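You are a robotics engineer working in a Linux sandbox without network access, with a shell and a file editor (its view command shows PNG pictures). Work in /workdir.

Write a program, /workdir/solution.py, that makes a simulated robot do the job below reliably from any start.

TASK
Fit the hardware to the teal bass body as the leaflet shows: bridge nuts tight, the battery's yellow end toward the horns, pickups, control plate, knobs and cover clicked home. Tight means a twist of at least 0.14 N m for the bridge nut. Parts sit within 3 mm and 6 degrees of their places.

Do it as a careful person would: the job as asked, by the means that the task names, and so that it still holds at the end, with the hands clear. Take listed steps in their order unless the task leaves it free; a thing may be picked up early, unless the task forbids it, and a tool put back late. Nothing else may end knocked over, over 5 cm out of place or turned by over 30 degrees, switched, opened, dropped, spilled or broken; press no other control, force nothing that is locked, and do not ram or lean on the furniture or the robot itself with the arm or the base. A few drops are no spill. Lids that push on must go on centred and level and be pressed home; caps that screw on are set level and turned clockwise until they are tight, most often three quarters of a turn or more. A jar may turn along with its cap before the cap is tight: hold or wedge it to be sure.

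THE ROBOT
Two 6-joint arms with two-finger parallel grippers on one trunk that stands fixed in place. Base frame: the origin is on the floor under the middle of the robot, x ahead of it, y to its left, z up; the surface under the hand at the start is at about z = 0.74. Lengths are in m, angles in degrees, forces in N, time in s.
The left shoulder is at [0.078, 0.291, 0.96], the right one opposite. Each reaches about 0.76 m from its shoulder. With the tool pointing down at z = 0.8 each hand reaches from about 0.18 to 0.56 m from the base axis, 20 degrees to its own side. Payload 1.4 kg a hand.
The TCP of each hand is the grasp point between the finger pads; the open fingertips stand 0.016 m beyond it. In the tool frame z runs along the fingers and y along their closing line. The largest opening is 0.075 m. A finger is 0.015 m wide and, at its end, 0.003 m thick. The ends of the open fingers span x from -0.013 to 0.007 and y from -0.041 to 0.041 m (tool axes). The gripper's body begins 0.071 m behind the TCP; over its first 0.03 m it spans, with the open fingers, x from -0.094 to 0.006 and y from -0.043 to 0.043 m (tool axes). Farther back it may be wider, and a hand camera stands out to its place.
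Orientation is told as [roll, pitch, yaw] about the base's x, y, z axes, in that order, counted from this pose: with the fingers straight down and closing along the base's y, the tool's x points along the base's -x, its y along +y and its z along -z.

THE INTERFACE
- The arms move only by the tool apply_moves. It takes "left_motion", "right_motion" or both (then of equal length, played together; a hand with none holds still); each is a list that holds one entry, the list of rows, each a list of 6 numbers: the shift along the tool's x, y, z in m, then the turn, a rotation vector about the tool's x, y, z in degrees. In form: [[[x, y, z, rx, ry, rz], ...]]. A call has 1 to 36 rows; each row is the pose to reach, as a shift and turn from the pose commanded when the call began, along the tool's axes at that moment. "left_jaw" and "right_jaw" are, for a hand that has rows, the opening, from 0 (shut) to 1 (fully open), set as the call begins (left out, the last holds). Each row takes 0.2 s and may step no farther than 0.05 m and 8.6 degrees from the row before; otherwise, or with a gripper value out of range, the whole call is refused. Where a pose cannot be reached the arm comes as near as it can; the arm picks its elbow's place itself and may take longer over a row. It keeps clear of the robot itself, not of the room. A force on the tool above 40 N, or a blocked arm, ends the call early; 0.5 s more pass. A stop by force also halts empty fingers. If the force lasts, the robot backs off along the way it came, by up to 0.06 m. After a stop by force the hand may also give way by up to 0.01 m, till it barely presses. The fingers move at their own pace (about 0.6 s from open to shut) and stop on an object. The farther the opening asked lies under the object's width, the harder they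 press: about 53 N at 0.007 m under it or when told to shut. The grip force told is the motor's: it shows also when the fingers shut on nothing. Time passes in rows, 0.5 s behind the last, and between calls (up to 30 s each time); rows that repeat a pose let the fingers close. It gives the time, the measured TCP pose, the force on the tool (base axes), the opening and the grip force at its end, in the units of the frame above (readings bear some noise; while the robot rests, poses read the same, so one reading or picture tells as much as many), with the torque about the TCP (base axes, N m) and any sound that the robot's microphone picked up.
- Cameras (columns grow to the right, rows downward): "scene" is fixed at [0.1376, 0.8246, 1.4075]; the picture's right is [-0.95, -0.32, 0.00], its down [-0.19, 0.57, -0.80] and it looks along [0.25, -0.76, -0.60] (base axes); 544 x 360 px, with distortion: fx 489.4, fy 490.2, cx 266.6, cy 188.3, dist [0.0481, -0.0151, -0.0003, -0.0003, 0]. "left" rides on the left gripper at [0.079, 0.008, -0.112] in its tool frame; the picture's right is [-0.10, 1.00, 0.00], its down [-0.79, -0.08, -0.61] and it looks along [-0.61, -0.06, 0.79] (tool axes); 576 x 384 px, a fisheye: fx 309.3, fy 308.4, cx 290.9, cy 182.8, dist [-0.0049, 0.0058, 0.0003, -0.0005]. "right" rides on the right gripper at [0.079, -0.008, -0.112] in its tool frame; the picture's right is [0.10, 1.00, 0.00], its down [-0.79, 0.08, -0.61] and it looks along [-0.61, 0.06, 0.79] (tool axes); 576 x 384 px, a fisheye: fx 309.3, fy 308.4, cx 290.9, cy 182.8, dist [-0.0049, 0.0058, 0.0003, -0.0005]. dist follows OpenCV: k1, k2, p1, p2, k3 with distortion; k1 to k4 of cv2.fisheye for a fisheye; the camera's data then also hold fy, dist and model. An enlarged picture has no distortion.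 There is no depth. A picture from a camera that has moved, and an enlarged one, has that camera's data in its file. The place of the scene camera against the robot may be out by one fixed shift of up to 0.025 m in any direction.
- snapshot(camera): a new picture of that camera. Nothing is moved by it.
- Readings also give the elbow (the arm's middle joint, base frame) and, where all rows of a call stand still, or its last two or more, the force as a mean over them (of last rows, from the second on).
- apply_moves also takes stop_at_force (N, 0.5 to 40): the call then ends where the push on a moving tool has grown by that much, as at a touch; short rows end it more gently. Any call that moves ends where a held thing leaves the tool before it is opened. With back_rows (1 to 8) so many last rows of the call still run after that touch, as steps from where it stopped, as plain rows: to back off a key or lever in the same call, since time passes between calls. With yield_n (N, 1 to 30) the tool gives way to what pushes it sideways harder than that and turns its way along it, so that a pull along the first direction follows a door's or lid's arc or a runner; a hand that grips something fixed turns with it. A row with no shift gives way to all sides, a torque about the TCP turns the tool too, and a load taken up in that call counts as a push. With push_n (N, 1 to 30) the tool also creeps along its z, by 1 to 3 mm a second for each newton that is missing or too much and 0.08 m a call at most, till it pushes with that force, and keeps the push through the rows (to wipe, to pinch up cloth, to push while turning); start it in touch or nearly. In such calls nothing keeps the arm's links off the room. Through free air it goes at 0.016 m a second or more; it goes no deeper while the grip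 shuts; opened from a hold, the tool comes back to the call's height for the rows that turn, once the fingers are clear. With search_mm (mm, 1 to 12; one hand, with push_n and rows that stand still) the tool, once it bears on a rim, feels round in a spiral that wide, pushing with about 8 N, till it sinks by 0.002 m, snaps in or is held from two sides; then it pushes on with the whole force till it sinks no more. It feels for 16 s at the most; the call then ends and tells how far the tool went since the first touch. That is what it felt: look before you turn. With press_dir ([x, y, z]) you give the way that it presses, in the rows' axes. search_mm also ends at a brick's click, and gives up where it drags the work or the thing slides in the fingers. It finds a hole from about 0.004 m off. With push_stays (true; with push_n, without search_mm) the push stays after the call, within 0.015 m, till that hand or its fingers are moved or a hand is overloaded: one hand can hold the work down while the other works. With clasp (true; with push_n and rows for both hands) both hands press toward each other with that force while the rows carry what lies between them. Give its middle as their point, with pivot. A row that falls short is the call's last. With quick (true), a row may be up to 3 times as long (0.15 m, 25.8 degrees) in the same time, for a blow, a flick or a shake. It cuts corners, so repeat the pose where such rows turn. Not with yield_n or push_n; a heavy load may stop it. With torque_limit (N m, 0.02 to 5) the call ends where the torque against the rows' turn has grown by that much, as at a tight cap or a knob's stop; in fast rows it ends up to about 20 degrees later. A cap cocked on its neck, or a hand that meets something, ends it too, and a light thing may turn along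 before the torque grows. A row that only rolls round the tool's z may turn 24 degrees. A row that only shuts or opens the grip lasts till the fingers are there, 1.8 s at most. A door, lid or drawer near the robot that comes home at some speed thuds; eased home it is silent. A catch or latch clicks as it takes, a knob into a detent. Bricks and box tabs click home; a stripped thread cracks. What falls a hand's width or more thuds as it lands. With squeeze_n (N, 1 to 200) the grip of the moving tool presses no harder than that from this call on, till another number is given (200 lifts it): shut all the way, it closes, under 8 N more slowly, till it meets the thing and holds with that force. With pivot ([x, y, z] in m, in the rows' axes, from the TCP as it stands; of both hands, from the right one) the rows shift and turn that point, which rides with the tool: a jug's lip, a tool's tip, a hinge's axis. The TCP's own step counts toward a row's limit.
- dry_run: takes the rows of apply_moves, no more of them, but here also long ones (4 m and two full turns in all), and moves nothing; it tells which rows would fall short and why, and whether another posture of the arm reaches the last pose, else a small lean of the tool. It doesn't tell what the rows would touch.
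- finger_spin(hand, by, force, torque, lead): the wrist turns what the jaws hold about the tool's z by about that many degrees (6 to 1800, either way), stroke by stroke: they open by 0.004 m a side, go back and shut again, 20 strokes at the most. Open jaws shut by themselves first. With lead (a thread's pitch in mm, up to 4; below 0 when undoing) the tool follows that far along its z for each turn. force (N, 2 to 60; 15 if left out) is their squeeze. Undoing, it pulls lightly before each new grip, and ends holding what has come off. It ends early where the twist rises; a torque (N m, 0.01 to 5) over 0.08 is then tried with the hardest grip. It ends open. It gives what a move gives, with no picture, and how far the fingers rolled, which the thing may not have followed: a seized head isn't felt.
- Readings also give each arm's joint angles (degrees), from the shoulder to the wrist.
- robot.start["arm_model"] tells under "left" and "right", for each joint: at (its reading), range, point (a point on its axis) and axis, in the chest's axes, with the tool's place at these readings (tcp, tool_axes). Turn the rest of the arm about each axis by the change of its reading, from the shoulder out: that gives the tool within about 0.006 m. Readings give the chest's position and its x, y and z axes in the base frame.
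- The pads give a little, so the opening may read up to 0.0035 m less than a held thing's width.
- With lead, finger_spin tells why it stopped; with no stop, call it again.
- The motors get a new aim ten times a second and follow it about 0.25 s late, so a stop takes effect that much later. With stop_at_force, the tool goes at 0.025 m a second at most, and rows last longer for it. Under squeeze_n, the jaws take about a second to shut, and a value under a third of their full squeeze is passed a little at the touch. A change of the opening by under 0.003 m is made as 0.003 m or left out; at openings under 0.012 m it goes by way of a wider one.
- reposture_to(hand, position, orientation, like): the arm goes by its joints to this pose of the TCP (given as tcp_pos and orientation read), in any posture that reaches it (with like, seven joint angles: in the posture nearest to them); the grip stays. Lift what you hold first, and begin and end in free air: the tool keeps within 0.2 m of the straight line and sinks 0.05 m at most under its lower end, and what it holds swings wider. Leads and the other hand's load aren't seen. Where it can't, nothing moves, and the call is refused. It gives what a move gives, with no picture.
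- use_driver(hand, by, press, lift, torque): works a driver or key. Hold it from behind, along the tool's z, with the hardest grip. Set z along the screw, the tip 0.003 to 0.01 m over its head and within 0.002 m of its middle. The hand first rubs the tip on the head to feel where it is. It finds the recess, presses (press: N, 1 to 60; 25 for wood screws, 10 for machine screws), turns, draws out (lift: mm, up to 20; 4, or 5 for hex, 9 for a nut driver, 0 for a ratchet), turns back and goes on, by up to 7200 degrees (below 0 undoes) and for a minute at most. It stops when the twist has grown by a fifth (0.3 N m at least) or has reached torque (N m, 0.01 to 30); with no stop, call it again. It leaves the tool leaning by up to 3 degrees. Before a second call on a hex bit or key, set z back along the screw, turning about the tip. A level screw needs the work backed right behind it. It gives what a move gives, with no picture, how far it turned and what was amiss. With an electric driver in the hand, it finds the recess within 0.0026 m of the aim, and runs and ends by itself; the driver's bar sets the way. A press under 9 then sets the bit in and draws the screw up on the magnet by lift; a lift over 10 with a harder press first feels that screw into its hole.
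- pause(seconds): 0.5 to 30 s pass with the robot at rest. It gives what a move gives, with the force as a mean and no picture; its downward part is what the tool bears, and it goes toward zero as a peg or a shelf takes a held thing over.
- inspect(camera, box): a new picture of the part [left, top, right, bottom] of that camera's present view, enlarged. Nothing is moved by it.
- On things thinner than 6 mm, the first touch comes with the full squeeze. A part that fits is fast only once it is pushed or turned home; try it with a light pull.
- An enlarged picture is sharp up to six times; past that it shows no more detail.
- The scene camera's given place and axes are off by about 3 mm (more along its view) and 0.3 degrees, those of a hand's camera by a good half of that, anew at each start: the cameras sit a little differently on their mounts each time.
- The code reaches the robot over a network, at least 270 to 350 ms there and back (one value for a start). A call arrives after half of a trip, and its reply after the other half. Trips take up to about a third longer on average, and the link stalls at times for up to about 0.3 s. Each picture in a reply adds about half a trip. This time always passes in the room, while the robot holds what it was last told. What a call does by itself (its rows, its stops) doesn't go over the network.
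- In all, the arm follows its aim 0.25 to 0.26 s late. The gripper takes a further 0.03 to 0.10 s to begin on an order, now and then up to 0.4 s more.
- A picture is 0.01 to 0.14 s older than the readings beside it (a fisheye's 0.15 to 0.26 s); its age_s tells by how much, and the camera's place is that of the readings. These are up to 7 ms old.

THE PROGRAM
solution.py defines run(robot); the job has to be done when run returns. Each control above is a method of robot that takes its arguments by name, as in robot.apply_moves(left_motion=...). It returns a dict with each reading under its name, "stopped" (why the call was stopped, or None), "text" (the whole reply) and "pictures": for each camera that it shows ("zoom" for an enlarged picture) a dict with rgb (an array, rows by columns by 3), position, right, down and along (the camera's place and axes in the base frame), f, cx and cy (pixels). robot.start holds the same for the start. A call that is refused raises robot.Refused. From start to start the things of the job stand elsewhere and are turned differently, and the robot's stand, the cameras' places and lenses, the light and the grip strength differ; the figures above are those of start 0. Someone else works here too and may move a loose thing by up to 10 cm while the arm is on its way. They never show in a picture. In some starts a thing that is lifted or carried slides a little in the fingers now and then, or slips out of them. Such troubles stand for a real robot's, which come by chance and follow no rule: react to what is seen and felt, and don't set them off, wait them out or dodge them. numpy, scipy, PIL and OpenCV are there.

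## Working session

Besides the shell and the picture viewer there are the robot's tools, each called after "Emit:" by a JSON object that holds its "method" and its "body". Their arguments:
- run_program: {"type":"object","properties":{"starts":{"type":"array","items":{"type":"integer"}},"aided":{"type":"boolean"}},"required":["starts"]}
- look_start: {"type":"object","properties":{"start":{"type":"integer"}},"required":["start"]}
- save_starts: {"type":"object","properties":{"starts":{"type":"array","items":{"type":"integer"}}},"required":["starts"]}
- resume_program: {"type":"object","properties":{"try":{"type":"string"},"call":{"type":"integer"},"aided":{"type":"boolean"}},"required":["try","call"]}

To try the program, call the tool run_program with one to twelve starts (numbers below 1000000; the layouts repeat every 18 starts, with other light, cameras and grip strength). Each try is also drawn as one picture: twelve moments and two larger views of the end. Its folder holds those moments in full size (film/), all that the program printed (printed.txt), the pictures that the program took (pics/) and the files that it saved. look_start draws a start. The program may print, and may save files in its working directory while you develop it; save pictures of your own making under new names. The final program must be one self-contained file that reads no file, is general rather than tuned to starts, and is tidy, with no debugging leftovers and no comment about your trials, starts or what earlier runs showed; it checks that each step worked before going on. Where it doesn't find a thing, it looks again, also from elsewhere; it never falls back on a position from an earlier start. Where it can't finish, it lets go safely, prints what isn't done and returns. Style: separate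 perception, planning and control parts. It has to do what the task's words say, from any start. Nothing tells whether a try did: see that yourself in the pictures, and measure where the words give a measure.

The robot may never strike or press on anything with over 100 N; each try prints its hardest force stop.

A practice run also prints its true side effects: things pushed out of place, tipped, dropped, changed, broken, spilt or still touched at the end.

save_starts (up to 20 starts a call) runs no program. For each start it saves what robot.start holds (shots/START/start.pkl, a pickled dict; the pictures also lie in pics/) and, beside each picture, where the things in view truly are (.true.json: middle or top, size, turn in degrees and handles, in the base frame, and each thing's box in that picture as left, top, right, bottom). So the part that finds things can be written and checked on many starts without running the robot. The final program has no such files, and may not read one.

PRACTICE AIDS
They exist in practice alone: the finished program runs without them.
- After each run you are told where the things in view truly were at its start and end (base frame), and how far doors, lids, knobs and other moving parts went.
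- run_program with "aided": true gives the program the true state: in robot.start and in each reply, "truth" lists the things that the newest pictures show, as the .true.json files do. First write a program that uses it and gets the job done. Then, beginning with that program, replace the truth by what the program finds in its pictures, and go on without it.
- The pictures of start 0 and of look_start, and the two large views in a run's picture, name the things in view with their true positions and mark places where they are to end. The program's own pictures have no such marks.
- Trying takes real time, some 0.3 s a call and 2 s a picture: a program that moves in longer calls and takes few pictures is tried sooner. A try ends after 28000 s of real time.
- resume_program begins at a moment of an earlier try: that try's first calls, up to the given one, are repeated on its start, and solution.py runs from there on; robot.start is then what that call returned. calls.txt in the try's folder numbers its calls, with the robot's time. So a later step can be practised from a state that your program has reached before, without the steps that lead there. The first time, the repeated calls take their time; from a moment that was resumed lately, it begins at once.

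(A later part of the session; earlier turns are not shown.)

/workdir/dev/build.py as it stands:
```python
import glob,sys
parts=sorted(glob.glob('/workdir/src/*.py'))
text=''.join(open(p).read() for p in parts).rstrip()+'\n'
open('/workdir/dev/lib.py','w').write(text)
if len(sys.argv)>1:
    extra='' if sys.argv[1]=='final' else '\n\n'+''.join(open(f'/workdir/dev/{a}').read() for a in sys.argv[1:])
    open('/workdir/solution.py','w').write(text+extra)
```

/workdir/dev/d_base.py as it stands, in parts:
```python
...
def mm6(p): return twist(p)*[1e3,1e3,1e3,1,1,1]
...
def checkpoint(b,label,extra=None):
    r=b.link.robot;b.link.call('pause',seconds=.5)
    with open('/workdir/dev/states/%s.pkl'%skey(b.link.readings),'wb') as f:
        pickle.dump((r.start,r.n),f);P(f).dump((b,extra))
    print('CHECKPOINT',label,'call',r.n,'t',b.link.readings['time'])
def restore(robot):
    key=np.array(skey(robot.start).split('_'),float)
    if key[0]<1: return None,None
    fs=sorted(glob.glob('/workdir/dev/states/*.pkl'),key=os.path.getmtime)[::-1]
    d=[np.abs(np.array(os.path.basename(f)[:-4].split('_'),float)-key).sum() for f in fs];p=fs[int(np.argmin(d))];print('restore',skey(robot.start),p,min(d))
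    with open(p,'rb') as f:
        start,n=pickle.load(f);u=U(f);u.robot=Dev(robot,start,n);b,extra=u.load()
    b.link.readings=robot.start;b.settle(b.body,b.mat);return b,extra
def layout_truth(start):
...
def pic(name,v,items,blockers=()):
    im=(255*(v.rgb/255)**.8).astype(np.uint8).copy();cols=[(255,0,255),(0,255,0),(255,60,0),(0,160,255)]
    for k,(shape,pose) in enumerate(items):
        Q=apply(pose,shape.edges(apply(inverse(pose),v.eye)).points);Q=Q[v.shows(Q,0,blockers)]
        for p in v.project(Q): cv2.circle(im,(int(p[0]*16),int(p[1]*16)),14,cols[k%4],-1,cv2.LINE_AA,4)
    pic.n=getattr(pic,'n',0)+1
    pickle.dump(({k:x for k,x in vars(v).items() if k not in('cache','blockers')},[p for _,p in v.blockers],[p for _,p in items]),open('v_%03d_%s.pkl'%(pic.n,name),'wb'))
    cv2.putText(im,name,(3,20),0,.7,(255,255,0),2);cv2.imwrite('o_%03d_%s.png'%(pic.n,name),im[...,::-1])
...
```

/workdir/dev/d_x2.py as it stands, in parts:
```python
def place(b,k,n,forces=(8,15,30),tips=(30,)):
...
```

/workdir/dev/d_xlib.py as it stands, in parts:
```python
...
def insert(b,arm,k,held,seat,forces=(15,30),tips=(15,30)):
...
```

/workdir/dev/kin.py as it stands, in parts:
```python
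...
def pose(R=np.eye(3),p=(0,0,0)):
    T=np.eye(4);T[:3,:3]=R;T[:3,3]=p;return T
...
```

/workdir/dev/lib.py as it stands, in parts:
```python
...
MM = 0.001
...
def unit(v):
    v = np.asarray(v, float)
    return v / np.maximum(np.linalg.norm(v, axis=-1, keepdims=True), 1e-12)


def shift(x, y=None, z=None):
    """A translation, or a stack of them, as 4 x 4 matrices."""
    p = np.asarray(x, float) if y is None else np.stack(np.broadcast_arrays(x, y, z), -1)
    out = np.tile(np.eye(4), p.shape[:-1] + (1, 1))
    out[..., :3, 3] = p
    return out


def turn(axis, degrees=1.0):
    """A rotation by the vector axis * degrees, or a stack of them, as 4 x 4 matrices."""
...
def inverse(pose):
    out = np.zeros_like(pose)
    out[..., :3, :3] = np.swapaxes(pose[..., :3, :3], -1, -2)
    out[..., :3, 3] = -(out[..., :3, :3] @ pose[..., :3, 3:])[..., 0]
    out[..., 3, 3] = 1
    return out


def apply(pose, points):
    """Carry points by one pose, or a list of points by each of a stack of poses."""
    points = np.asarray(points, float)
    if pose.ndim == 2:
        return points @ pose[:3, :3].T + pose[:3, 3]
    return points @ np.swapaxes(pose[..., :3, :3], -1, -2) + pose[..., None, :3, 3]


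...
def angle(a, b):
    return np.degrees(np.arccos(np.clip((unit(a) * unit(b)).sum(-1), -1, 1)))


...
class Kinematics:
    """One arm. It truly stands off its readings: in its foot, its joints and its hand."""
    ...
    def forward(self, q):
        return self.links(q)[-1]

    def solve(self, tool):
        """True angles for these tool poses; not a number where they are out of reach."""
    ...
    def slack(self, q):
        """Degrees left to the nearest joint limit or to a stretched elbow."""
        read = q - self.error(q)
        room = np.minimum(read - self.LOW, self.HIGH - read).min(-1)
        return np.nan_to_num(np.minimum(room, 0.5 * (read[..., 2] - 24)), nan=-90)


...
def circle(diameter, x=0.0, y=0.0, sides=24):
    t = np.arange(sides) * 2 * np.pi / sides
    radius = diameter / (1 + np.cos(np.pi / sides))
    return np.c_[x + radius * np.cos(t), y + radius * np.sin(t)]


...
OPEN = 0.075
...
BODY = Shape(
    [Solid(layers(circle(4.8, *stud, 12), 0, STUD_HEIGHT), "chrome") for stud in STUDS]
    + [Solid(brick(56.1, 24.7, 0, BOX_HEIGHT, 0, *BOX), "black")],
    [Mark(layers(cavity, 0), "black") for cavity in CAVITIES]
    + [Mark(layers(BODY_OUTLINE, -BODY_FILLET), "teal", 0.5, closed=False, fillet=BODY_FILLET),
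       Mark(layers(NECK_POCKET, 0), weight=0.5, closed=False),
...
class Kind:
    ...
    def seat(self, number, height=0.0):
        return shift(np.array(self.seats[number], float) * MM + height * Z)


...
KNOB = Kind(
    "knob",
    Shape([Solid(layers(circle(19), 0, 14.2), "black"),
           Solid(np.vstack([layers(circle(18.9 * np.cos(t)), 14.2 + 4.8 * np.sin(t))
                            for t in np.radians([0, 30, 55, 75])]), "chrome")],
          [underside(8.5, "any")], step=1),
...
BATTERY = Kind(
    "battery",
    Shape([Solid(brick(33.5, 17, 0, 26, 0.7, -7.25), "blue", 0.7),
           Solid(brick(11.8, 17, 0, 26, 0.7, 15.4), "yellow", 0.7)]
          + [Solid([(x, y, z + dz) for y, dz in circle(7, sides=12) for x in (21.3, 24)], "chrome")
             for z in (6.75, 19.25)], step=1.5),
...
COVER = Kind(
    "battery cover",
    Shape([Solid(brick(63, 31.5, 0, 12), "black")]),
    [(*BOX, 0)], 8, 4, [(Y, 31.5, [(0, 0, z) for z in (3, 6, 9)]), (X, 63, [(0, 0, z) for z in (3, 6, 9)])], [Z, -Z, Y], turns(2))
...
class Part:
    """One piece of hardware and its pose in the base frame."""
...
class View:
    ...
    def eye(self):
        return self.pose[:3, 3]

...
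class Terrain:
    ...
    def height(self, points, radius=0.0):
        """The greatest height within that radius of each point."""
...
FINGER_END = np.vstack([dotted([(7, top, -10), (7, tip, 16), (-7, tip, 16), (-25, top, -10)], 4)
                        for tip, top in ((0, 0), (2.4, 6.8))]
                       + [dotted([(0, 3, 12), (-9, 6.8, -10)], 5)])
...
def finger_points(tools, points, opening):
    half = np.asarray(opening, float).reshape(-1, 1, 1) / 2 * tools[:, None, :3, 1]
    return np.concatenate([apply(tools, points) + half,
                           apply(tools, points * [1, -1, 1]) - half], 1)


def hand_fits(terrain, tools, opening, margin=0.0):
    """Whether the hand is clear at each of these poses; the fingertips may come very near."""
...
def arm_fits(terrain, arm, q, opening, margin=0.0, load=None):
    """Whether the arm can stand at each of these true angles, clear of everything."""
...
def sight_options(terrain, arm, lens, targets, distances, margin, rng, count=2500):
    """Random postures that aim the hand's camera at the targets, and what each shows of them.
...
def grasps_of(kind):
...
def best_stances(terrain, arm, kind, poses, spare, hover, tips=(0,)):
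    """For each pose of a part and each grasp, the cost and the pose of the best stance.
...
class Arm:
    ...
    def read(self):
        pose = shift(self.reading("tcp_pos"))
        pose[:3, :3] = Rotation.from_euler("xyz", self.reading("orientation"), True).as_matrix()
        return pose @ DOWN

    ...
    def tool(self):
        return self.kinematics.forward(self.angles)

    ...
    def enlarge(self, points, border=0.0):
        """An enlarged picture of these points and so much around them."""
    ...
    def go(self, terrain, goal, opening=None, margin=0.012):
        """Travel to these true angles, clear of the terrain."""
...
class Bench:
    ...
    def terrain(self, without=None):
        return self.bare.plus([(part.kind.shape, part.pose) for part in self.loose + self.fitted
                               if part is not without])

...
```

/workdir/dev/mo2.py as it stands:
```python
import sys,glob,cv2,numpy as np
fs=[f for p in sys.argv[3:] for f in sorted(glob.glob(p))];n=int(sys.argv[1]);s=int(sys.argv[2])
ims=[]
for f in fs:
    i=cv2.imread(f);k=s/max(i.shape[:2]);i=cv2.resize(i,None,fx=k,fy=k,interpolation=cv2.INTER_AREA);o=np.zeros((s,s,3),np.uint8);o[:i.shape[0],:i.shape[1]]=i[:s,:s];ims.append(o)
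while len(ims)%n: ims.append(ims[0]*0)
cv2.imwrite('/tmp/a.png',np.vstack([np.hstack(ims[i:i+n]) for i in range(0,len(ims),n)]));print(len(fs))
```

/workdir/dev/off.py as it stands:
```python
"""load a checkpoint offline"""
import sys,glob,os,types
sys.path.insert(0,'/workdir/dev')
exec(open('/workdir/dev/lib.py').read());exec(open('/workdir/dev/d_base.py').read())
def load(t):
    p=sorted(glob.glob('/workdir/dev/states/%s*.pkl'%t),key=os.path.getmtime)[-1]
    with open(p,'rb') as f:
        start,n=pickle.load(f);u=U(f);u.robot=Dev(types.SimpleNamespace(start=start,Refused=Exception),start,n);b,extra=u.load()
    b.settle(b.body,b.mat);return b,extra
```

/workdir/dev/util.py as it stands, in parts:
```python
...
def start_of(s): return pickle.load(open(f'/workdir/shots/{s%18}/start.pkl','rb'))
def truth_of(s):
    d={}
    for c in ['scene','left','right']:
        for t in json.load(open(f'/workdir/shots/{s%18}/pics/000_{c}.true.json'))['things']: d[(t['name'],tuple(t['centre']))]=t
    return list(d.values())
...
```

Emit:
{"method": "resume_program", "body": {"try": "023_start14", "call": 447}}

```text
start 14: the program ran to its end; ended at 1103 s after 156 calls; force stops 0; side effects: bb knob2 is still touched; picture: runs/024_start14/film.png
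truly, at the start (base frame, m): bass body middle [0.357, -0.069, 0.782], turned -90.0 degrees; bass bridge middle [0.294, 0.203, 0.757], turned -90.0 degrees; string saddle middle [0.181, 0.147, 0.748], turned 51.0 degrees; string saddle middle [0.427, 0.267, 0.762], turned 22.0 degrees; string saddle middle [0.436, 0.298, 0.762], turned 158.0 degrees; string saddle middle [0.425, 0.156, 0.762], turned -67.0 degrees; bass battery middle [0.516, -0.353, 0.765], turned 4.0 degrees; wide pickup middle [0.249, -0.345, 0.768], turned -83.0 degrees; slim pickup middle [0.275, -0.415, 0.768], turned -90.0 degrees; bridge nut middle [0.265, 0.283, 0.759], turned -23.0 degrees; bridge nut middle [0.35, 0.288, 0.759], turned 73.0 degrees; control plate middle [0.372, -0.376, 0.77], turned -90.0 degrees; dome knob middle [0.579, -0.328, 0.761], turned 11.0 degrees; dome knob middle [0.57, -0.44, 0.761], turned -174.0 degrees; dome knob middle [0.446, -0.373, 0.761], turned 140.0 degrees; battery cover middle [0.47, -0.464, 0.757], turned -46.0 degrees
truly, at the end (base frame, m): bass body middle [0.358, -0.071, 0.782], turned -91.0 degrees; bass bridge middle [0.362, 0.073, 0.797], turned -91.0 degrees; string saddle middle [0.181, 0.147, 0.748], turned 51.0 degrees; string saddle middle [0.352, 0.062, 0.806], turned 89.0 degrees; string saddle middle [0.436, 0.298, 0.762], turned 158.0 degrees; string saddle middle [0.425, 0.156, 0.762], turned -67.0 degrees; bass battery middle [0.516, -0.353, 0.765], turned 4.0 degrees; wide pickup middle [0.361, -0.017, 0.788], turned -91.0 degrees; slim pickup middle [0.361, -0.097, 0.789], turned -91.0 degrees; bridge nut middle [0.308, 0.063, 0.81], turned 16.0 degrees; bridge nut middle [0.35, 0.288, 0.759], turned 73.0 degrees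; control plate middle [0.262, 0.014, 0.792], turned 89.0 degrees; dome knob middle [0.579, -0.328, 0.761], turned 11.0 degrees; dome knob middle [0.57, -0.44, 0.761], turned -174.0 degrees; dome knob middle [0.452, -0.101, 0.889], turned -164.0 degrees; battery cover middle [0.47, -0.464, 0.757], turned -46.0 degrees
restore 848.3_1709_4338_9796_2570_124_8336 /workdir/dev/states/848.3_1709_4338_9796_2569_124_8339.pkl 4.0
time: 850.3
left_tcp_pos: [0.1709, 0.4337, 0.9796]
left_orientation: [0.6, 1.6, 51.9]
left_force: [0.1, 0.1, -0.8]
left_mean force: [0.6, 0.45, -0.11]
left_ft_torque: [0.03, 0.01, 0.04]
left_width: 0.0749
left_grasp_force: 0.0
left_joint angles: [-50.2, -10.4, 0.0, 114.4, 77.6, 90.5, 1.6]
left_elbow: [0.0421, 0.279, 1.2199]
right_tcp_pos: [0.2582, 0.0114, 0.8793]
right_orientation: [-0.9, 3.5, 130.7]
right_force: [0.9, 2.6, -2.6]
right_mean force: [0.67, 0.21, -2.04]
right_ft_torque: [0.11, -0.07, -0.02]
right_width: 0.0177
right_grasp_force: 53.2
right_joint angles: [65.4, 28.5, 0.0, 92.6, 59.5, 93.6, -65.3]
right_elbow: [0.121, -0.1669, 1.1921]
right joints allow a turn about the tool's z of: [190.0, -50.0]
chest position: [-0.0001, 0.0, 0.96]
chest axes: [[1.0, 0.0, 0.0], [0.0, 1.0, 0.0], [0.0, 0.0, 1.0]]
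```

```bash
cd /workdir && cat > /tmp/hy.py <<'EOF'
import pickle,numpy as np,cv2
L=pickle.load(open('/workdir/runs/024_start14/log.pkl','rb'))
im=np.full((2*260,6*260,3),255,np.uint8)
for p in (0,1):
    M=[l for l in L if l[0]==p];c=np.cumsum([l[1] for l in M],0);q=np.array([l[5] for l in M]);dq=np.array([l[5]-l[4] for l in M]);lag=c-(q-M[0][4])
    print(M[0][4].round(1),'pause drift',np.abs(dq[[l[2]==0 for l in M]]).max(0).round(2))
    for j in range(6):
        o=np.array([j*260+130,p*260+130]);cv2.line(im,(o[0]-120,o[1]),(o[0]+120,o[1]),(200,200,200));cv2.line(im,(o[0],o[1]-120),(o[0],o[1]+120),(200,200,200))
        m=np.median(lag[:,j])
        for l,a,b in zip(M,dq[:,j],lag[:,j]-m): cv2.circle(im,(int(o[0]+a*60),int(o[1]-b*150)),2,{0:(0,0,0),1:(0,0,255),2:(0,160,0),4:(255,0,0)}[l[2]],-1 if l[3]==1 else 1)
cv2.imwrite('/tmp/a.png',im)
EOF
python3 /tmp/hy.py
```

```text
[ 65.3  28.5  92.6  59.5  93.6 -65.4] pause drift [0.18 0.08 0.05 0.18 0.05 0.05]
[ 35.2  36.9  75.8  68.6  94.  -97. ] pause drift [0.14 0.06 0.28 0.23 0.   0.04]
```

View /tmp/a.png

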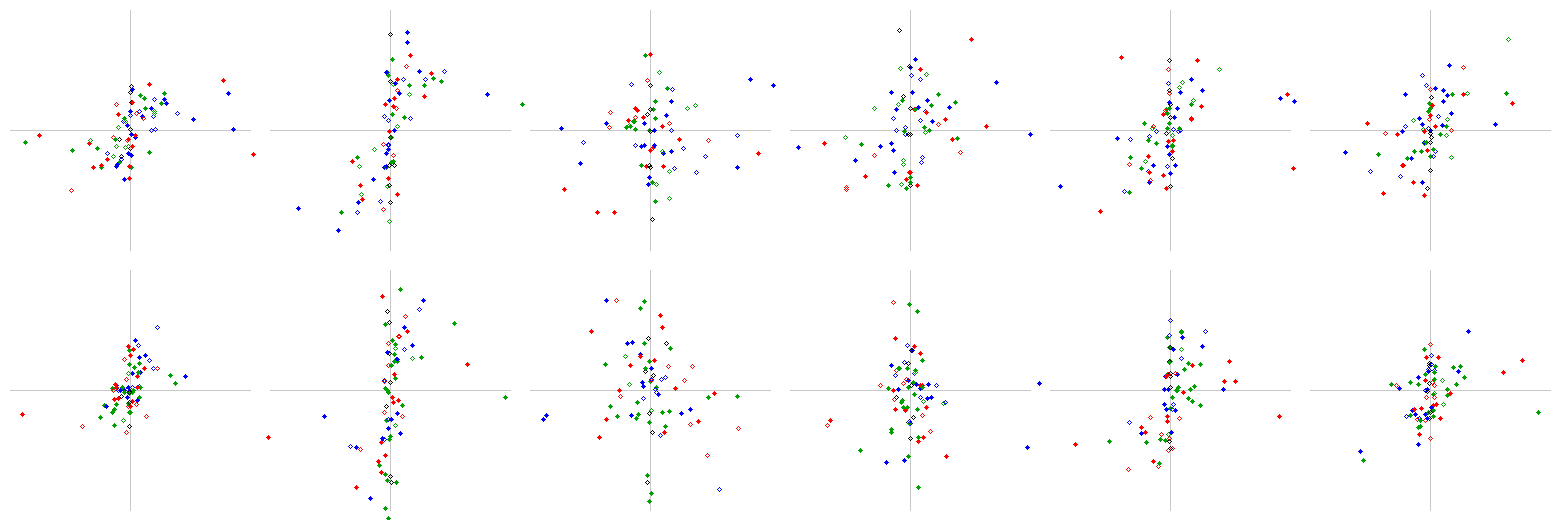

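```bash
cd /workdir && cat > /tmp/hy.py <<'EOF'
import pickle,numpy as np,cv2
L=pickle.load(open('/workdir/runs/024_start14/log.pkl','rb'))
im=np.full((6*160,1560,3),255,np.uint8)
M=[l for l in L if l[0]==0];c=np.cumsum([l[1] for l in M],0);q=np.array([l[5] for l in M])-M[0][4];qj=np.array([l[6] for l in M])-M[0][4]
print(np.std(q-qj,0))
for j in range(6):
    m=np.median(c[:,j]-q[:,j]);mid=np.mean(q[:,j])
    for s,col in ((c[:,j]-m,(0,0,255)),(q[:,j],(0,0,0))):
        P=np.c_[10+np.arange(len(s))*20,j*160+80-(s-mid)*40].astype(np.int32);cv2.polylines(im,[P],False,col,1,cv2.LINE_AA)
        for p in P: cv2.circle(im,tuple(p.tolist()),2,col,-1)
for i,l in enumerate(M): cv2.putText(im,'%d%s'%(l[2],'r' if l[3]>1 else ''),(5+i*20,12),0,.35,(255,0,0))
cv2.imwrite('/tmp/a.png',im)
EOF
python3 /tmp/hy.py
```

```text
[0.03278465 0.04778153 0.05728124 0.05283332 0.04386424 0.0447768 ]
```

View /tmp/a.png

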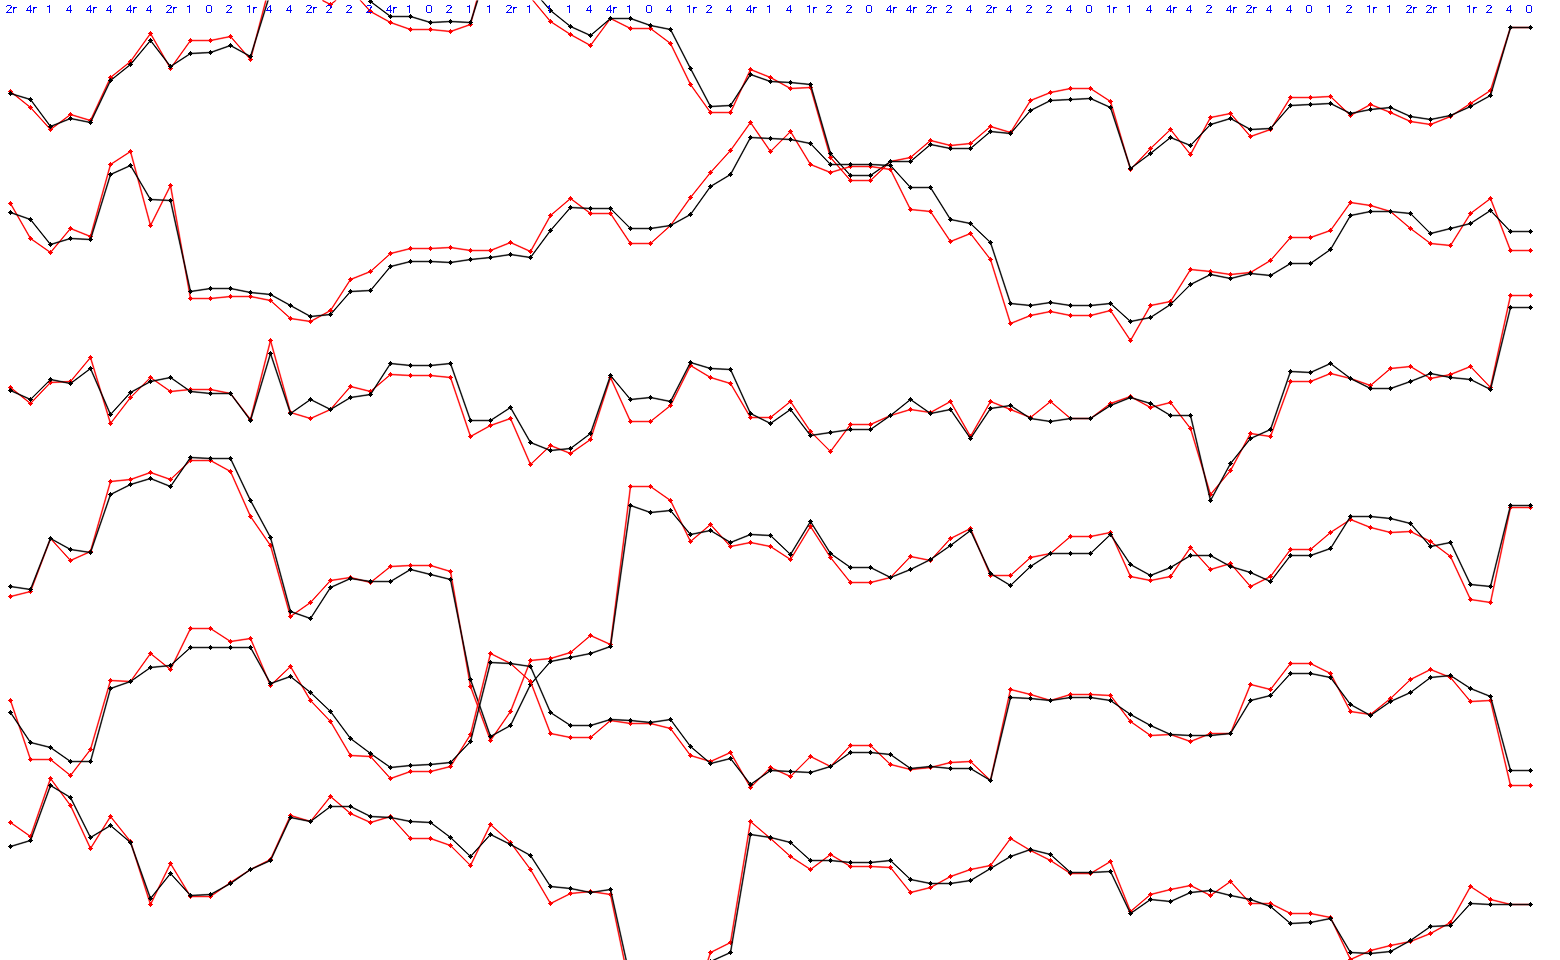

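```bash
cd /workdir && cat > /tmp/hy2.py <<'EOF'
import sys;sys.path.insert(0,'/workdir/dev')
from util import *
from scipy.optimize import least_squares
L=pickle.load(open('/workdir/runs/024_start14/log.pkl','rb'))
K=Kinematics(start_of(14),'right').ideal
for p in (0,1):
    M=[l for l in L if l[0]==p];D=np.array([l[1] for l in M]);c=np.cumsum(D,0);q=np.array([(l[5]+l[6])/2 for l in M]);lag=c-q;lag-=lag.mean(0)
    J=np.array([(K.forward(q[0]+.01*e)-K.forward(q[0]))[:3,3]/.01*1e3 for e in np.eye(6)]).T
    print('J',J.round(1));print('lag sd',lag.std(0),'cart',(lag@J.T).std(0));print(np.corrcoef(lag.T).round(1))
    R=[]
    for j in range(6):
        def pred(x,j=j):
            w,m,k=x;l=lag[:-1,j]-m;d=D[1:,j]
            return m+np.sign(d)*w+(l-np.sign(d)*w)*np.exp(-k*np.abs(d)/w)
        r=least_squares(lambda x:pred(x)-lag[1:,j],[.3,0,.5]);R.append(r.fun);print(j,r.x,r.fun.std().round(3),'plain',np.diff(lag[:,j]).std().round(3))
    R=np.array(R).T;print('cart resid',(R@J.T).std(0),'plain',(np.diff(lag,axis=0)@J.T).std(0));print(np.corrcoef(R.T).round(1))
    A=np.c_[np.tanh(D[1:]/.4),lag[:-1],np.ones(len(R))];W=np.linalg.lstsq(A,lag[1:],rcond=None)[0];print(W.T.round(2));E=lag[1:]-A@W;print(E.std(0),(E@J.T).std(0))
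EOF
python3 /tmp/hy2.py
```

```text
J [[-5.4 -0.6 -2.3 -1.7  2.6 -0.6]
 [ 3.5 -1.3 -5.  -3.8 -1.2 -0.5]
 [ 0.  -6.  -3.8  0.4  0.9 -0. ]]
lag sd [0.17 0.34 0.23 0.25 0.23 0.21] cart [1.06 0.94 2.05]
[[ 1.  -0.2  0.3 -0.2  0.4  0.3]
 [-0.2  1.  -0.3  0.  -0.2  0.1]
 [ 0.3 -0.3  1.  -0.6  0.1  0.1]
 [-0.2  0.  -0.6  1.  -0.2 -0.2]
 [ 0.4 -0.2  0.1 -0.2  1.   0.2]
 [ 0.3  0.1  0.1 -0.2  0.2  1. ]]
0 [ 0.19 -0.01  0.46] 0.087 plain 0.172
1 [ 0.44 -0.04  1.01] 0.109 plain 0.34
2 [ 0.14 -0.01  0.71] 0.192 plain 0.285
3 [ 0.2  -0.01  1.14] 0.173 plain 0.272
4 [0.31 0.01 0.74] 0.114 plain 0.248
5 [0.22 0.02 0.68] 0.118 plain 0.235
cart resid [0.58 0.81 0.81] plain [1.23 1.14 2.25]
[[ 1.   0.   0.  -0.1  0.2  0.2]
 [ 0.   1.  -0.4  0.2 -0.1  0.1]
 [ 0.  -0.4  1.  -0.6  0.2 -0.1]
 [-0.1  0.2 -0.6  1.  -0.2 -0. ]
 [ 0.2 -0.1  0.2 -0.2  1.   0. ]
 [ 0.2  0.1 -0.1 -0.   0.   1. ]]
[[ 0.16 -0.01 -0.    0.01  0.02  0.03  0.5  -0.   -0.05  0.    0.04  0.02  0.01]
 [-0.05  0.39 -0.   -0.03  0.02  0.01 -0.07  0.46 -0.09 -0.14  0.04 -0.06 -0.03]
 [ 0.08 -0.01  0.14 -0.07  0.   -0.01  0.29 -0.03  0.29 -0.1  -0.3   0.18 -0.  ]
 [-0.03 -0.03 -0.    0.23 -0.02  0.02 -0.08 -0.04  0.07  0.43  0.15 -0.23 -0.  ]
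 [ 0.01  0.02  0.01 -0.    0.27 -0.    0.13  0.04  0.03 -0.02  0.47 -0.03  0.01]
 [ 0.    0.03  0.02  0.03  0.03  0.23  0.16  0.04  0.01 -0.02  0.03  0.4   0.  ]]
[0.09 0.15 0.16 0.15 0.11 0.11] [0.55 0.63 0.83]
J [[-3.4 -0.9 -3.9 -3.4  1.6 -0.6]
 [ 6.7 -0.6 -2.8 -2.4 -2.3 -0.5]
 [ 0.  -7.1 -4.3  0.   1.   0. ]]
lag sd [0.14 0.37 0.27 0.22 0.26 0.17] cart [0.84 1.16 2.34]
[[ 1.  -0.2 -0.1  0.2  0.2  0.2]
 [-0.2  1.  -0.5  0.5 -0.  -0.1]
 [-0.1 -0.5  1.  -0.8 -0.1 -0.1]
 [ 0.2  0.5 -0.8  1.   0.1  0.1]
 [ 0.2 -0.  -0.1  0.1  1.   0.4]
 [ 0.2 -0.1 -0.1  0.1  0.4  1. ]]
0 [0.19 0.01 0.5 ] 0.082 plain 0.155
1 [ 0.47 -0.01  1.03] 0.115 plain 0.355
2 [ 0.06 -0.02  0.33] 0.245 plain 0.308
3 [ 0.26 -0.03  0.68] 0.163 plain 0.262
4 [ 0.33 -0.05  0.63] 0.12 plain 0.196
5 [0.18 0.01 0.81] 0.107 plain 0.184
cart resid [0.79 0.7  1.13] plain [0.99 1.05 2.11]
[[ 1.   0.2 -0.  -0.1  0.5  0.5]
 [ 0.2  1.  -0.3  0.4  0.1  0.3]
 [-0.  -0.3  1.  -0.6  0.  -0.2]
 [-0.1  0.4 -0.6  1.  -0.2  0.1]
 [ 0.5  0.1  0.  -0.2  1.   0.4]
 [ 0.5  0.3 -0.2  0.1  0.4  1. ]]
[[ 0.17 -0.02  0.01  0.03  0.01 -0.    0.54 -0.03  0.05  0.17  0.05 -0.14 -0.  ]
 [-0.09  0.37  0.04  0.08  0.   -0.09 -0.24  0.56 -0.04 -0.02 -0.05  0.04 -0.03]
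 [-0.01 -0.16  0.09 -0.15  0.05  0.02 -0.15 -0.09  0.08 -0.4  -0.06 -0.04  0.01]
 [-0.01  0.09 -0.01  0.24 -0.03 -0.03  0.19  0.05  0.14  0.51  0.1  -0.04 -0.01]
 [ 0.01  0.   -0.04 -0.02  0.24 -0.01 -0.32 -0.1  -0.01  0.13  0.62 -0.09 -0.01]
 [ 0.01 -0.03  0.02  0.02  0.02  0.16 -0.09 -0.06  0.17  0.35  0.04  0.4   0.  ]]
[0.08 0.16 0.2  0.14 0.11 0.1 ] [0.63 0.61 1.13]
```

```bash
cd /workdir && python3 - <<'EOF'
import sys;sys.path.insert(0,'dev')
from util import *
seen=set()
for s in range(18):
    for t in truth_of(s):
        if t['tilt']==0 and t['name'] not in seen: seen.add(t['name']);print(t['name'],t['size'],t.get('foot_top_z'),[k for k in t if k not in('name','size','centre','yaw','tilt','box','foot_top_z')])
EOF
cat > dev/d_x3.py <<'EOF'
def around(b,arm,tag,p,n,rad=.016):
    rng=np.random.default_rng(1);T=b.terrain();tg=p+rng.normal(0,.004,(6,3))
    q,shown,d=sight_options(T,arm.kinematics,arm.lens,tg,(.16,.2),.015,rng,8000);q,d=q[shown.all(1)],unit(d[shown.all(1),0]);used=[Z]
    for i in range(n):
        k=np.argmax(np.min([angle(d,u) for u in used],0)) if i else np.argmax(d[:,2]);used.append(d[k])
        arm.go(T,q[k],OPEN);pic(tag,arm.enlarge(p[None],rad),[(BODY,b.body)]);pic(tag+'w',arm.enlarge(p[None],.09),[(BODY,b.body)])
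def run(robot):
    b,_=restore(robot);arm=b.arms['right']
    b.fitted=[p for p in b.fitted if p.kind is not KNOB]
    t=[t for t in layout_truth(b.link.robot.start) if t['name']=='bass body'][0]
    p=apply(b.body@shift(-.0016,-.0029,-.0095)@inverse(shift(.358,-.071,.7825)@turn(Z,-91)),[.306,.01,.801])
    b.loose.append(Part(KNOB,shift(p-.009*Z)));around(b,arm,'knob',p,5)
    checkpoint(b,'photos')
    place(b,BATTERY,0,forces=(5,10,20),tips=(15,))
    place(b,COVER,0,forces=(5,10,20),tips=(15,))
EOF
sed -n '/^def place/,/checkpoint/p' dev/d_x2.py >> dev/d_xlib.py; python3 dev/build.py d_base.py d_xlib.py d_x3.py; tail -18 dev/d_xlib.py | cut -c1-100
```

```text
bass body [0.402, 0.27, 0.061] [0.752, 0.813] []
bass bridge [0.048, 0.13, 0.011] [0.752, 0.763] []
string saddle [0.016, 0.014, 0.02] [0.752, 0.772] []
bass battery [0.048, 0.017, 0.026] [0.752, 0.778] []
wide pickup [0.036, 0.09, 0.032] [0.752, 0.784] []
bridge nut [0.022, 0.022, 0.014] [0.752, 0.766] []
dome knob [0.019, 0.019, 0.019] [0.752, 0.771] []
battery cover [0.063, 0.032, 0.012] [0.752, 0.764] []
slim pickup [0.02, 0.09, 0.032] [0.752, 0.784] []
control plate [0.122, 0.03, 0.037] [0.752, 0.789] []
def wiggle(arm,tool,top,bottom,radius,n=24):
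    t=np.arange(n);z=np.interp(t,[0,n*.4,n],[top,bottom,bottom]);r=np.interp(t,[0,n*.25,n*.8,n-2,n],
    return send_poses(arm,shift(r*np.cos(t*1.2),r*np.sin(t*1.2),z)@tool)
def place(b,k,n,forces=(8,15,30),tips=(30,)):
    arm,held,seat=bring(b,k,n,easiest(b,k))
    tool=seat@inverse(held);e=k.entry*MM
    r=wiggle(arm,tool,e+.003,e-.008,.0012);say('wig',arm,r,seat,held)
    for f in forces:
        r=arm.push(f,12);say('push %d'%f,arm,r,seat,held)
    r=arm.push(1,15);say('relax',arm,r,seat,held)
    pic('in',arm.enlarge(apply(seat,k.shape.hull),.02),[(k.shape,arm.tool@held)]);tru(b,k)
    r=arm.rest(3,arm.opening+.006);arm.load=None
    if tips: tip_press(b,arm,k,seat,tips,k.shape.hull[:,2].max()/MM)
    else: arm.glide(shift(0,0,.03)@arm.tool,stride=.015);arm.rest(3,OPEN)
    v=arm.enlarge(apply(seat,k.shape.hull),.025)
    f=fit_shape(k.shape,seat,[v],doubt((1,1,4),1),(4,3,2,1.5,1,.7,.5),blockers=[(BODY_BLOCK,b.body,0
    pic('after',v,[(k.shape,f.pose)],[(BODY_BLOCK,b.body,0)]);tru(b,k)
    b.fitted.append(Part(k,seat));checkpoint(b,k.name)
```

Emit:
{"method": "resume_program", "body": {"try": "022_start14", "call": 465, "aided": true}}

```text
start 14: the program crashed; ended at 889 s after 0 calls; force stops 0; side effects: none; picture: runs/025_start14/film.png
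truly, at the start (base frame, m): bass body middle [0.357, -0.069, 0.782], turned -90.0 degrees; bass bridge middle [0.294, 0.203, 0.757], turned -90.0 degrees; string saddle middle [0.181, 0.147, 0.748], turned 51.0 degrees; string saddle middle [0.427, 0.267, 0.762], turned 22.0 degrees; string saddle middle [0.436, 0.298, 0.762], turned 158.0 degrees; string saddle middle [0.425, 0.156, 0.762], turned -67.0 degrees; bass battery middle [0.516, -0.353, 0.765], turned 4.0 degrees; wide pickup middle [0.249, -0.345, 0.768], turned -83.0 degrees; slim pickup middle [0.275, -0.415, 0.768], turned -90.0 degrees; bridge nut middle [0.265, 0.283, 0.759], turned -23.0 degrees; bridge nut middle [0.35, 0.288, 0.759], turned 73.0 degrees; control plate middle [0.372, -0.376, 0.77], turned -90.0 degrees; dome knob middle [0.579, -0.328, 0.761], turned 11.0 degrees; dome knob middle [0.57, -0.44, 0.761], turned -174.0 degrees; dome knob middle [0.446, -0.373, 0.761], turned 140.0 degrees; battery cover middle [0.47, -0.464, 0.757], turned -46.0 degrees
truly, at the end (base frame, m): bass body middle [0.358, -0.071, 0.782], turned -91.0 degrees; bass bridge middle [0.362, 0.073, 0.797], turned -91.0 degrees; string saddle middle [0.181, 0.147, 0.748], turned 51.0 degrees; string saddle middle [0.352, 0.062, 0.806], turned 89.0 degrees; string saddle middle [0.436, 0.298, 0.762], turned 158.0 degrees; string saddle middle [0.425, 0.156, 0.762], turned -67.0 degrees; bass battery middle [0.516, -0.353, 0.765], turned 4.0 degrees; wide pickup middle [0.361, -0.017, 0.788], turned -91.0 degrees; slim pickup middle [0.361, -0.097, 0.789], turned -91.0 degrees; bridge nut middle [0.308, 0.063, 0.81], turned 16.0 degrees; bridge nut middle [0.35, 0.288, 0.759], turned 73.0 degrees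; control plate middle [0.262, 0.014, 0.791], turned 89.0 degrees; dome knob middle [0.306, 0.01, 0.801], turned -75.0 degrees; dome knob middle [0.57, -0.44, 0.761], turned -174.0 degrees; dome knob middle [0.446, -0.373, 0.761], turned 140.0 degrees; battery cover middle [0.47, -0.464, 0.757], turned -46.0 degrees
restore 888.9_1707_4336_9797_2592_112_8422 /workdir/dev/states/888.9_1707_4336_9797_2592_116_8422.pkl 4.0
Traceback (most recent call last):
  File "solution.py", line 1760, in run
    b.loose.append(Part(KNOB,shift(p-.009*Z)));around(b,arm,'knob',p,5)
                                               ~~~~~~^^^^^^^^^^^^^^^^^^
  File "solution.py", line 1753, in around
    k=np.argmax(np.min([angle(d,u) for u in used],0)) if i else np.argmax(d[:,2]);used.append(d[k])
                                                                ~~~~~~~~~^^^^^^^^
ValueError: attempt to get argmax of an empty sequence
```

```bash
cd /workdir && cat runs/025_start14/printed.txt | cut -c1-220 | head -12; python3 dev/mo2.py 6 260 'runs/025_start14/o_*knob.png' 'runs/025_start14/o_01[1-9]*' 'runs/025_start14/o_02*'
```

```text
restore 888.9_1707_4336_9797_2592_112_8422 /workdir/dev/states/888.9_1707_4336_9797_2592_116_8422.pkl 4.0
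Traceback (most recent call last):
  File "solution.py", line 1760, in run
    b.loose.append(Part(KNOB,shift(p-.009*Z)));around(b,arm,'knob',p,5)
                                               ~~~~~~^^^^^^^^^^^^^^^^^^
  File "solution.py", line 1753, in around
    k=np.argmax(np.min([angle(d,u) for u in used],0)) if i else np.argmax(d[:,2]);used.append(d[k])
  File "/workdir/dev/mo2.py", line 7, in <module>
    cv2.imwrite('/tmp/a.png',np.vstack([np.hstack(ims[i:i+n]) for i in range(0,len(ims),n)]));print(len(fs))
                             ~~~~~~~~~^^^^^^^^^^^^^^^^^^^^^^^^^^^^^^^^^^^^^^^^^^^^^^^^^^^^^^
ValueError: need at least one array to concatenate
```

View /tmp/a.png

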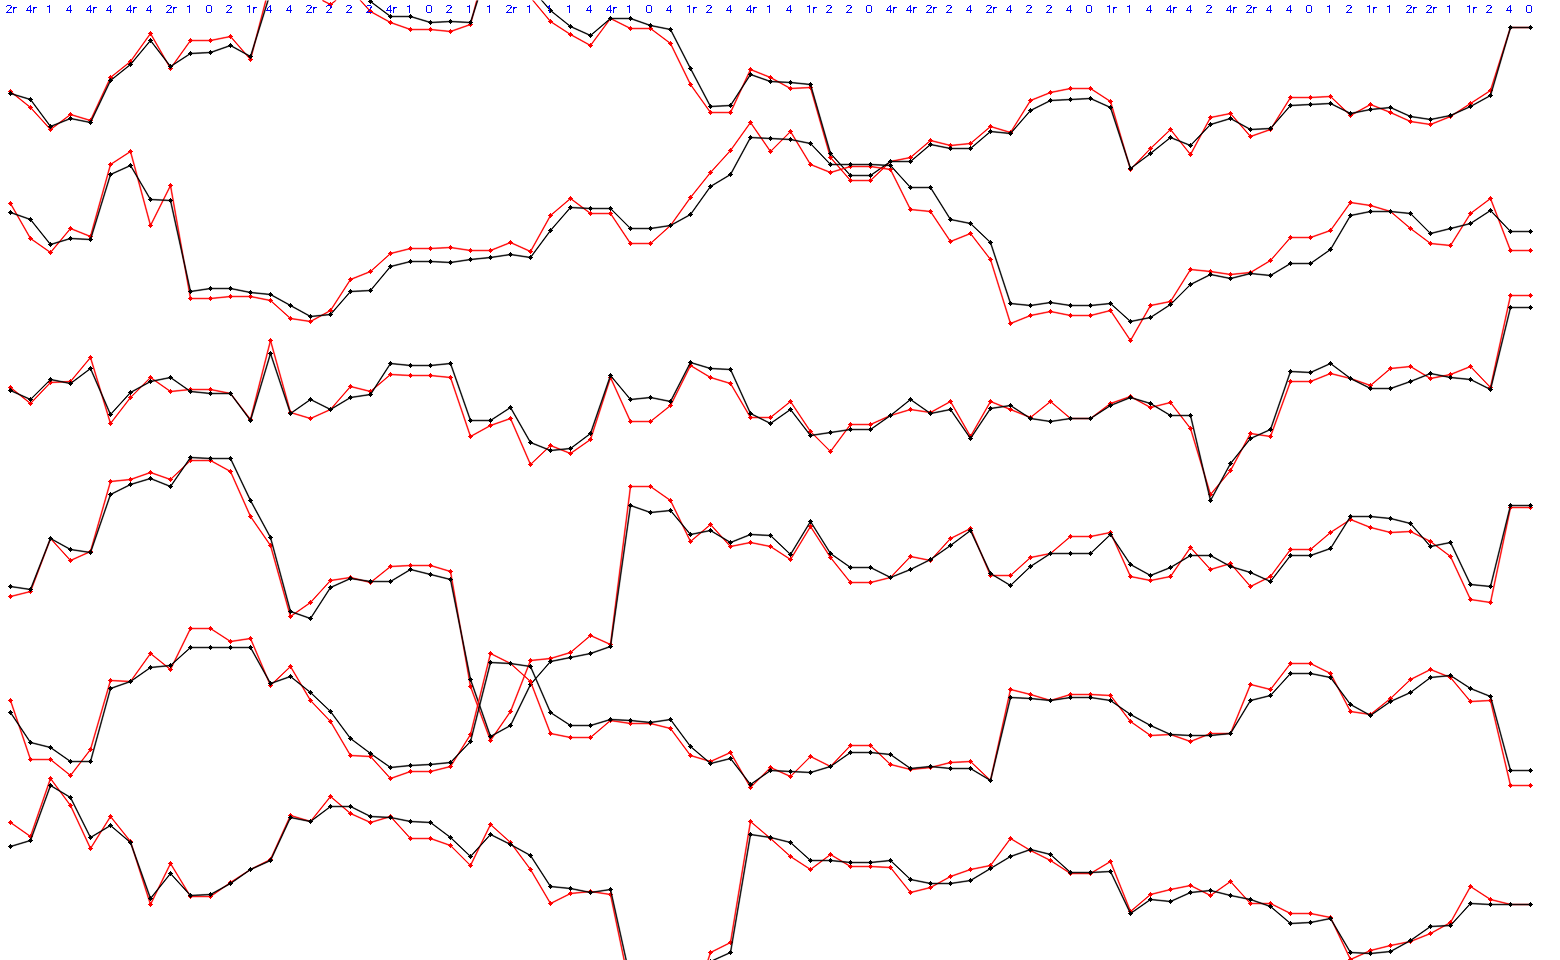

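```bash
cd /workdir && sed -i 's/tg=p+rng.normal(0,.004,(6,3))/tg=p+.012*Z+rng.normal(0,.004,(6,3))*[1,1,0]/; s/(.16,.2),.015/(.16,.22),.012/' dev/d_x3.py && python3 dev/build.py d_base.py d_xlib.py d_x3.py
```

```text
(no output)
```

Emit:
{"method": "resume_program", "body": {"try": "022_start14", "call": 465, "aided": true}}

```text
start 14: the program crashed; ended at 922 s after 17 calls; force stops 0; side effects: none; picture: runs/026_start14/film.png
truly, at the start (base frame, m): bass body middle [0.357, -0.069, 0.782], turned -90.0 degrees; bass bridge middle [0.294, 0.203, 0.757], turned -90.0 degrees; string saddle middle [0.181, 0.147, 0.748], turned 51.0 degrees; string saddle middle [0.427, 0.267, 0.762], turned 22.0 degrees; string saddle middle [0.436, 0.298, 0.762], turned 158.0 degrees; string saddle middle [0.425, 0.156, 0.762], turned -67.0 degrees; bass battery middle [0.516, -0.353, 0.765], turned 4.0 degrees; wide pickup middle [0.249, -0.345, 0.768], turned -83.0 degrees; slim pickup middle [0.275, -0.415, 0.768], turned -90.0 degrees; bridge nut middle [0.265, 0.283, 0.759], turned -23.0 degrees; bridge nut middle [0.35, 0.288, 0.759], turned 73.0 degrees; control plate middle [0.372, -0.376, 0.77], turned -90.0 degrees; dome knob middle [0.579, -0.328, 0.761], turned 11.0 degrees; dome knob middle [0.57, -0.44, 0.761], turned -174.0 degrees; dome knob middle [0.446, -0.373, 0.761], turned 140.0 degrees; battery cover middle [0.47, -0.464, 0.757], turned -46.0 degrees
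truly, at the end (base frame, m): bass body middle [0.358, -0.071, 0.782], turned -91.0 degrees; bass bridge middle [0.362, 0.073, 0.797], turned -91.0 degrees; string saddle middle [0.181, 0.147, 0.748], turned 51.0 degrees; string saddle middle [0.352, 0.062, 0.806], turned 89.0 degrees; string saddle middle [0.436, 0.298, 0.762], turned 158.0 degrees; string saddle middle [0.425, 0.156, 0.762], turned -67.0 degrees; bass battery middle [0.516, -0.353, 0.765], turned 4.0 degrees; wide pickup middle [0.361, -0.017, 0.788], turned -91.0 degrees; slim pickup middle [0.361, -0.097, 0.789], turned -91.0 degrees; bridge nut middle [0.308, 0.063, 0.81], turned 16.0 degrees; bridge nut middle [0.35, 0.288, 0.759], turned 73.0 degrees; control plate middle [0.262, 0.014, 0.791], turned 89.0 degrees; dome knob middle [0.306, 0.01, 0.801], turned -75.0 degrees; dome knob middle [0.57, -0.44, 0.761], turned -174.0 degrees; dome knob middle [0.446, -0.373, 0.761], turned 140.0 degrees; battery cover middle [0.47, -0.464, 0.757], turned -46.0 degrees
restore 888.9_1707_4336_9797_2592_112_8422 /workdir/dev/states/888.9_1707_4336_9797_2592_116_8422.pkl 4.0
CHECKPOINT photos call 482 t 921.8
Traceback (most recent call last):
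  File "solution.py", line 1762, in run
    place(b,BATTERY,0,forces=(5,10,20),tips=(15,))
    ~~~~~^^^^^^^^^^^^^^^^^^^^^^^^^^^^^^^^^^^^^^^^^
  File "solution.py", line 1735, in place
    arm,held,seat=bring(b,k,n,easiest(b,k))
                  ~~~~~^^^^^^^^^^^^^^^^^^^^
  File "solution.py", line 1682, in bring
    print('==',k.name,c.hand,c.width,'cost %.2f'%c.cost,'tilts',angle(c.pick[:3,2],-Z).round(),angle(c.place[:3,2],-Z).round(),'plan %.1f s'%(time.time()-t0))
                      ^^^^^^
AttributeError: 'NoneType' object has no attribute 'hand'
```

```bash
cd /workdir && cat > /tmp/d1.py <<'EOF'
exec(open('/workdir/dev/off.py').read())
b,_=load('921.8');k=BATTERY;part=easy=[p for p in b.loose if p.kind is k][0];T=b.terrain(part);seat=shift(0,0,k.let_go*MM)@b.body@k.seat(0);g=grasps_of(k)
print(len(g.cost),np.unique(g.width,return_counts=True),mm6(part.pose),mm6(seat))
for h,a in b.arms.items():
    s,_=best_stances(T,a.kinematics,k,seat[None],.004,.03);p,_=best_stances(T,a.kinematics,k,part.pose[None],.006,.035)
    print(h,np.isfinite(s).sum(),np.isfinite(p).sum(),np.isfinite(s+p).sum())
    for nm,c in(('seat',s),('pick',p)):
        ok=np.isfinite(c[0]);print(nm,np.unique(np.round(np.c_[g.width[ok]*1e3,g.tool[ok,:3,2]],1),axis=0)[:30].tolist())
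EOF
python3 /tmp/d1.py; python3 dev/mo2.py 5 300 'runs/026_start14/o_*knob.png'
```

```text
900 (array([0.02, 0.03, 0.05]), array([576, 288,  36])) [ 511.51 -354.8   752.      0.      0.      3.22] [455.36   2.47 787.    -0.    -0.   -90.82]
left 4 0 0
seat [[17.0, 0.1, 0.0, -1.0], [17.0, 0.3, 0.0, -1.0], [17.0, 0.4, 0.0, -0.9], [17.0, 0.5, 0.0, -0.9]]
pick []
right 4 57 0
seat [[17.0, -0.5, 0.0, -0.9], [17.0, -0.4, 0.0, -0.9], [17.0, -0.3, 0.0, -1.0], [17.0, -0.1, 0.0, -1.0]]
pick [[17.0, 0.0, 0.0, -1.0], [17.0, 0.0, 0.0, 1.0], [17.0, 0.1, 0.0, -1.0], [17.0, 0.1, 0.0, 1.0], [17.0, 0.3, 0.0, -1.0], [17.0, 0.3, 0.0, 1.0], [17.0, 0.4, 0.0, -0.9], [17.0, 0.4, 0.0, 0.9], [17.0, 0.5, 0.0, -0.9], [17.0, 0.5, 0.0, 0.9], [17.0, 0.6, 0.0, -0.8], [17.0, 0.6, 0.0, 0.8], [17.0, 0.7, 0.0, -0.7], [17.0, 0.7, 0.0, 0.7], [17.0, 0.8, 0.0, -0.6], [17.0, 0.8, 0.0, 0.6]]
5
```

View /tmp/a.png

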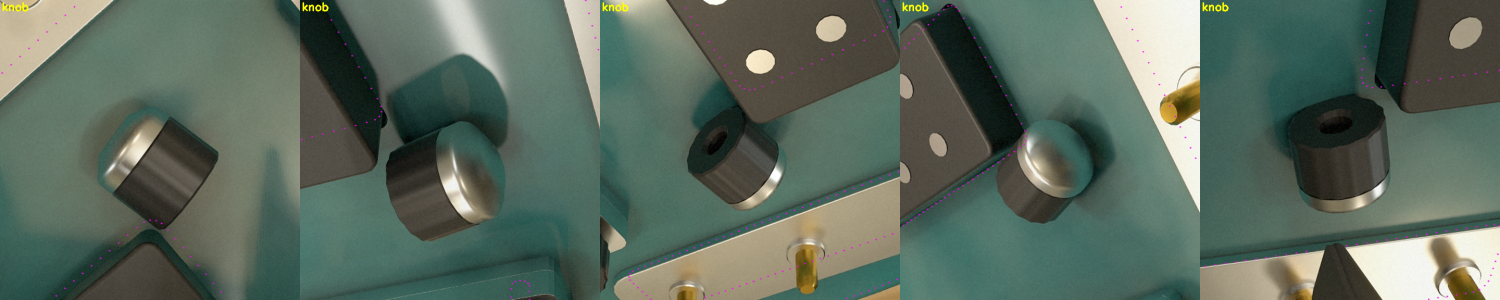

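```bash
cd /workdir && cat > /tmp/d1.py <<'EOF'
exec(open('/workdir/dev/off.py').read())
b,_=load('921.8');k=BATTERY;part=easy=[p for p in b.loose if p.kind is k][0];T=b.terrain(part);seat=shift(0,0,k.let_go*MM)@b.body@k.seat(0);g=grasps_of(k)
v=np.flatnonzero((g.tool[:,2,2]<-.999)&(g.width<.02));K=b.arms['right'].kinematics
for i in v:
    t=(seat@g.tool[i])[None];q=K.solve(t);P=finger_points(t,FINGER_END,.021)[0]
    print(g.tool[i,:3,3]*1e3,g.cost[i].round(2),K.slack(q),hand_fits(T,t,.021),arm_fits(T,K,q,.021),(P[:,2]-T.height(P,.002)).min()*1e3)
EOF
python3 /tmp/d1.py
```

```text
[-1.   0.  25.5] 0.74 [-9.16] [False] [False] -3.5000119209289693
[-1.  0. 22.] 0.51 [-9.16] [False] [False] -7.000011920928917
[-1.  0. 17.] 0.38 [-9.17] [False] [False] -12.000011920928921
[-1.   0.  33.5] 0.95 [-9.15] [ True] [False] 4.499988079071038
[-1.  0. 30.] 0.66 [-9.15] [False] [False] 0.9999880790710902
[-1.  0. 25.] 0.48 [-9.16] [False] [False] -4.000011920928914
[-1.   0.  25.5] 0.75 [4.87] [False] [False] -3.5000119209289693
[-1.  0. 22.] 0.52 [5.25] [False] [False] -7.000011920928917
[-1.  0. 17.] 0.4 [5.74] [False] [False] -12.000011920928921
[-1.   0.  33.5] 0.95 [3.9] [ True] [ True] 4.499988079071038
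[-1.  0. 30.] 0.67 [4.35] [False] [False] 0.9999880790710902
[-1.  0. 25.] 0.49 [4.93] [False] [False] -4.000011920928914
```

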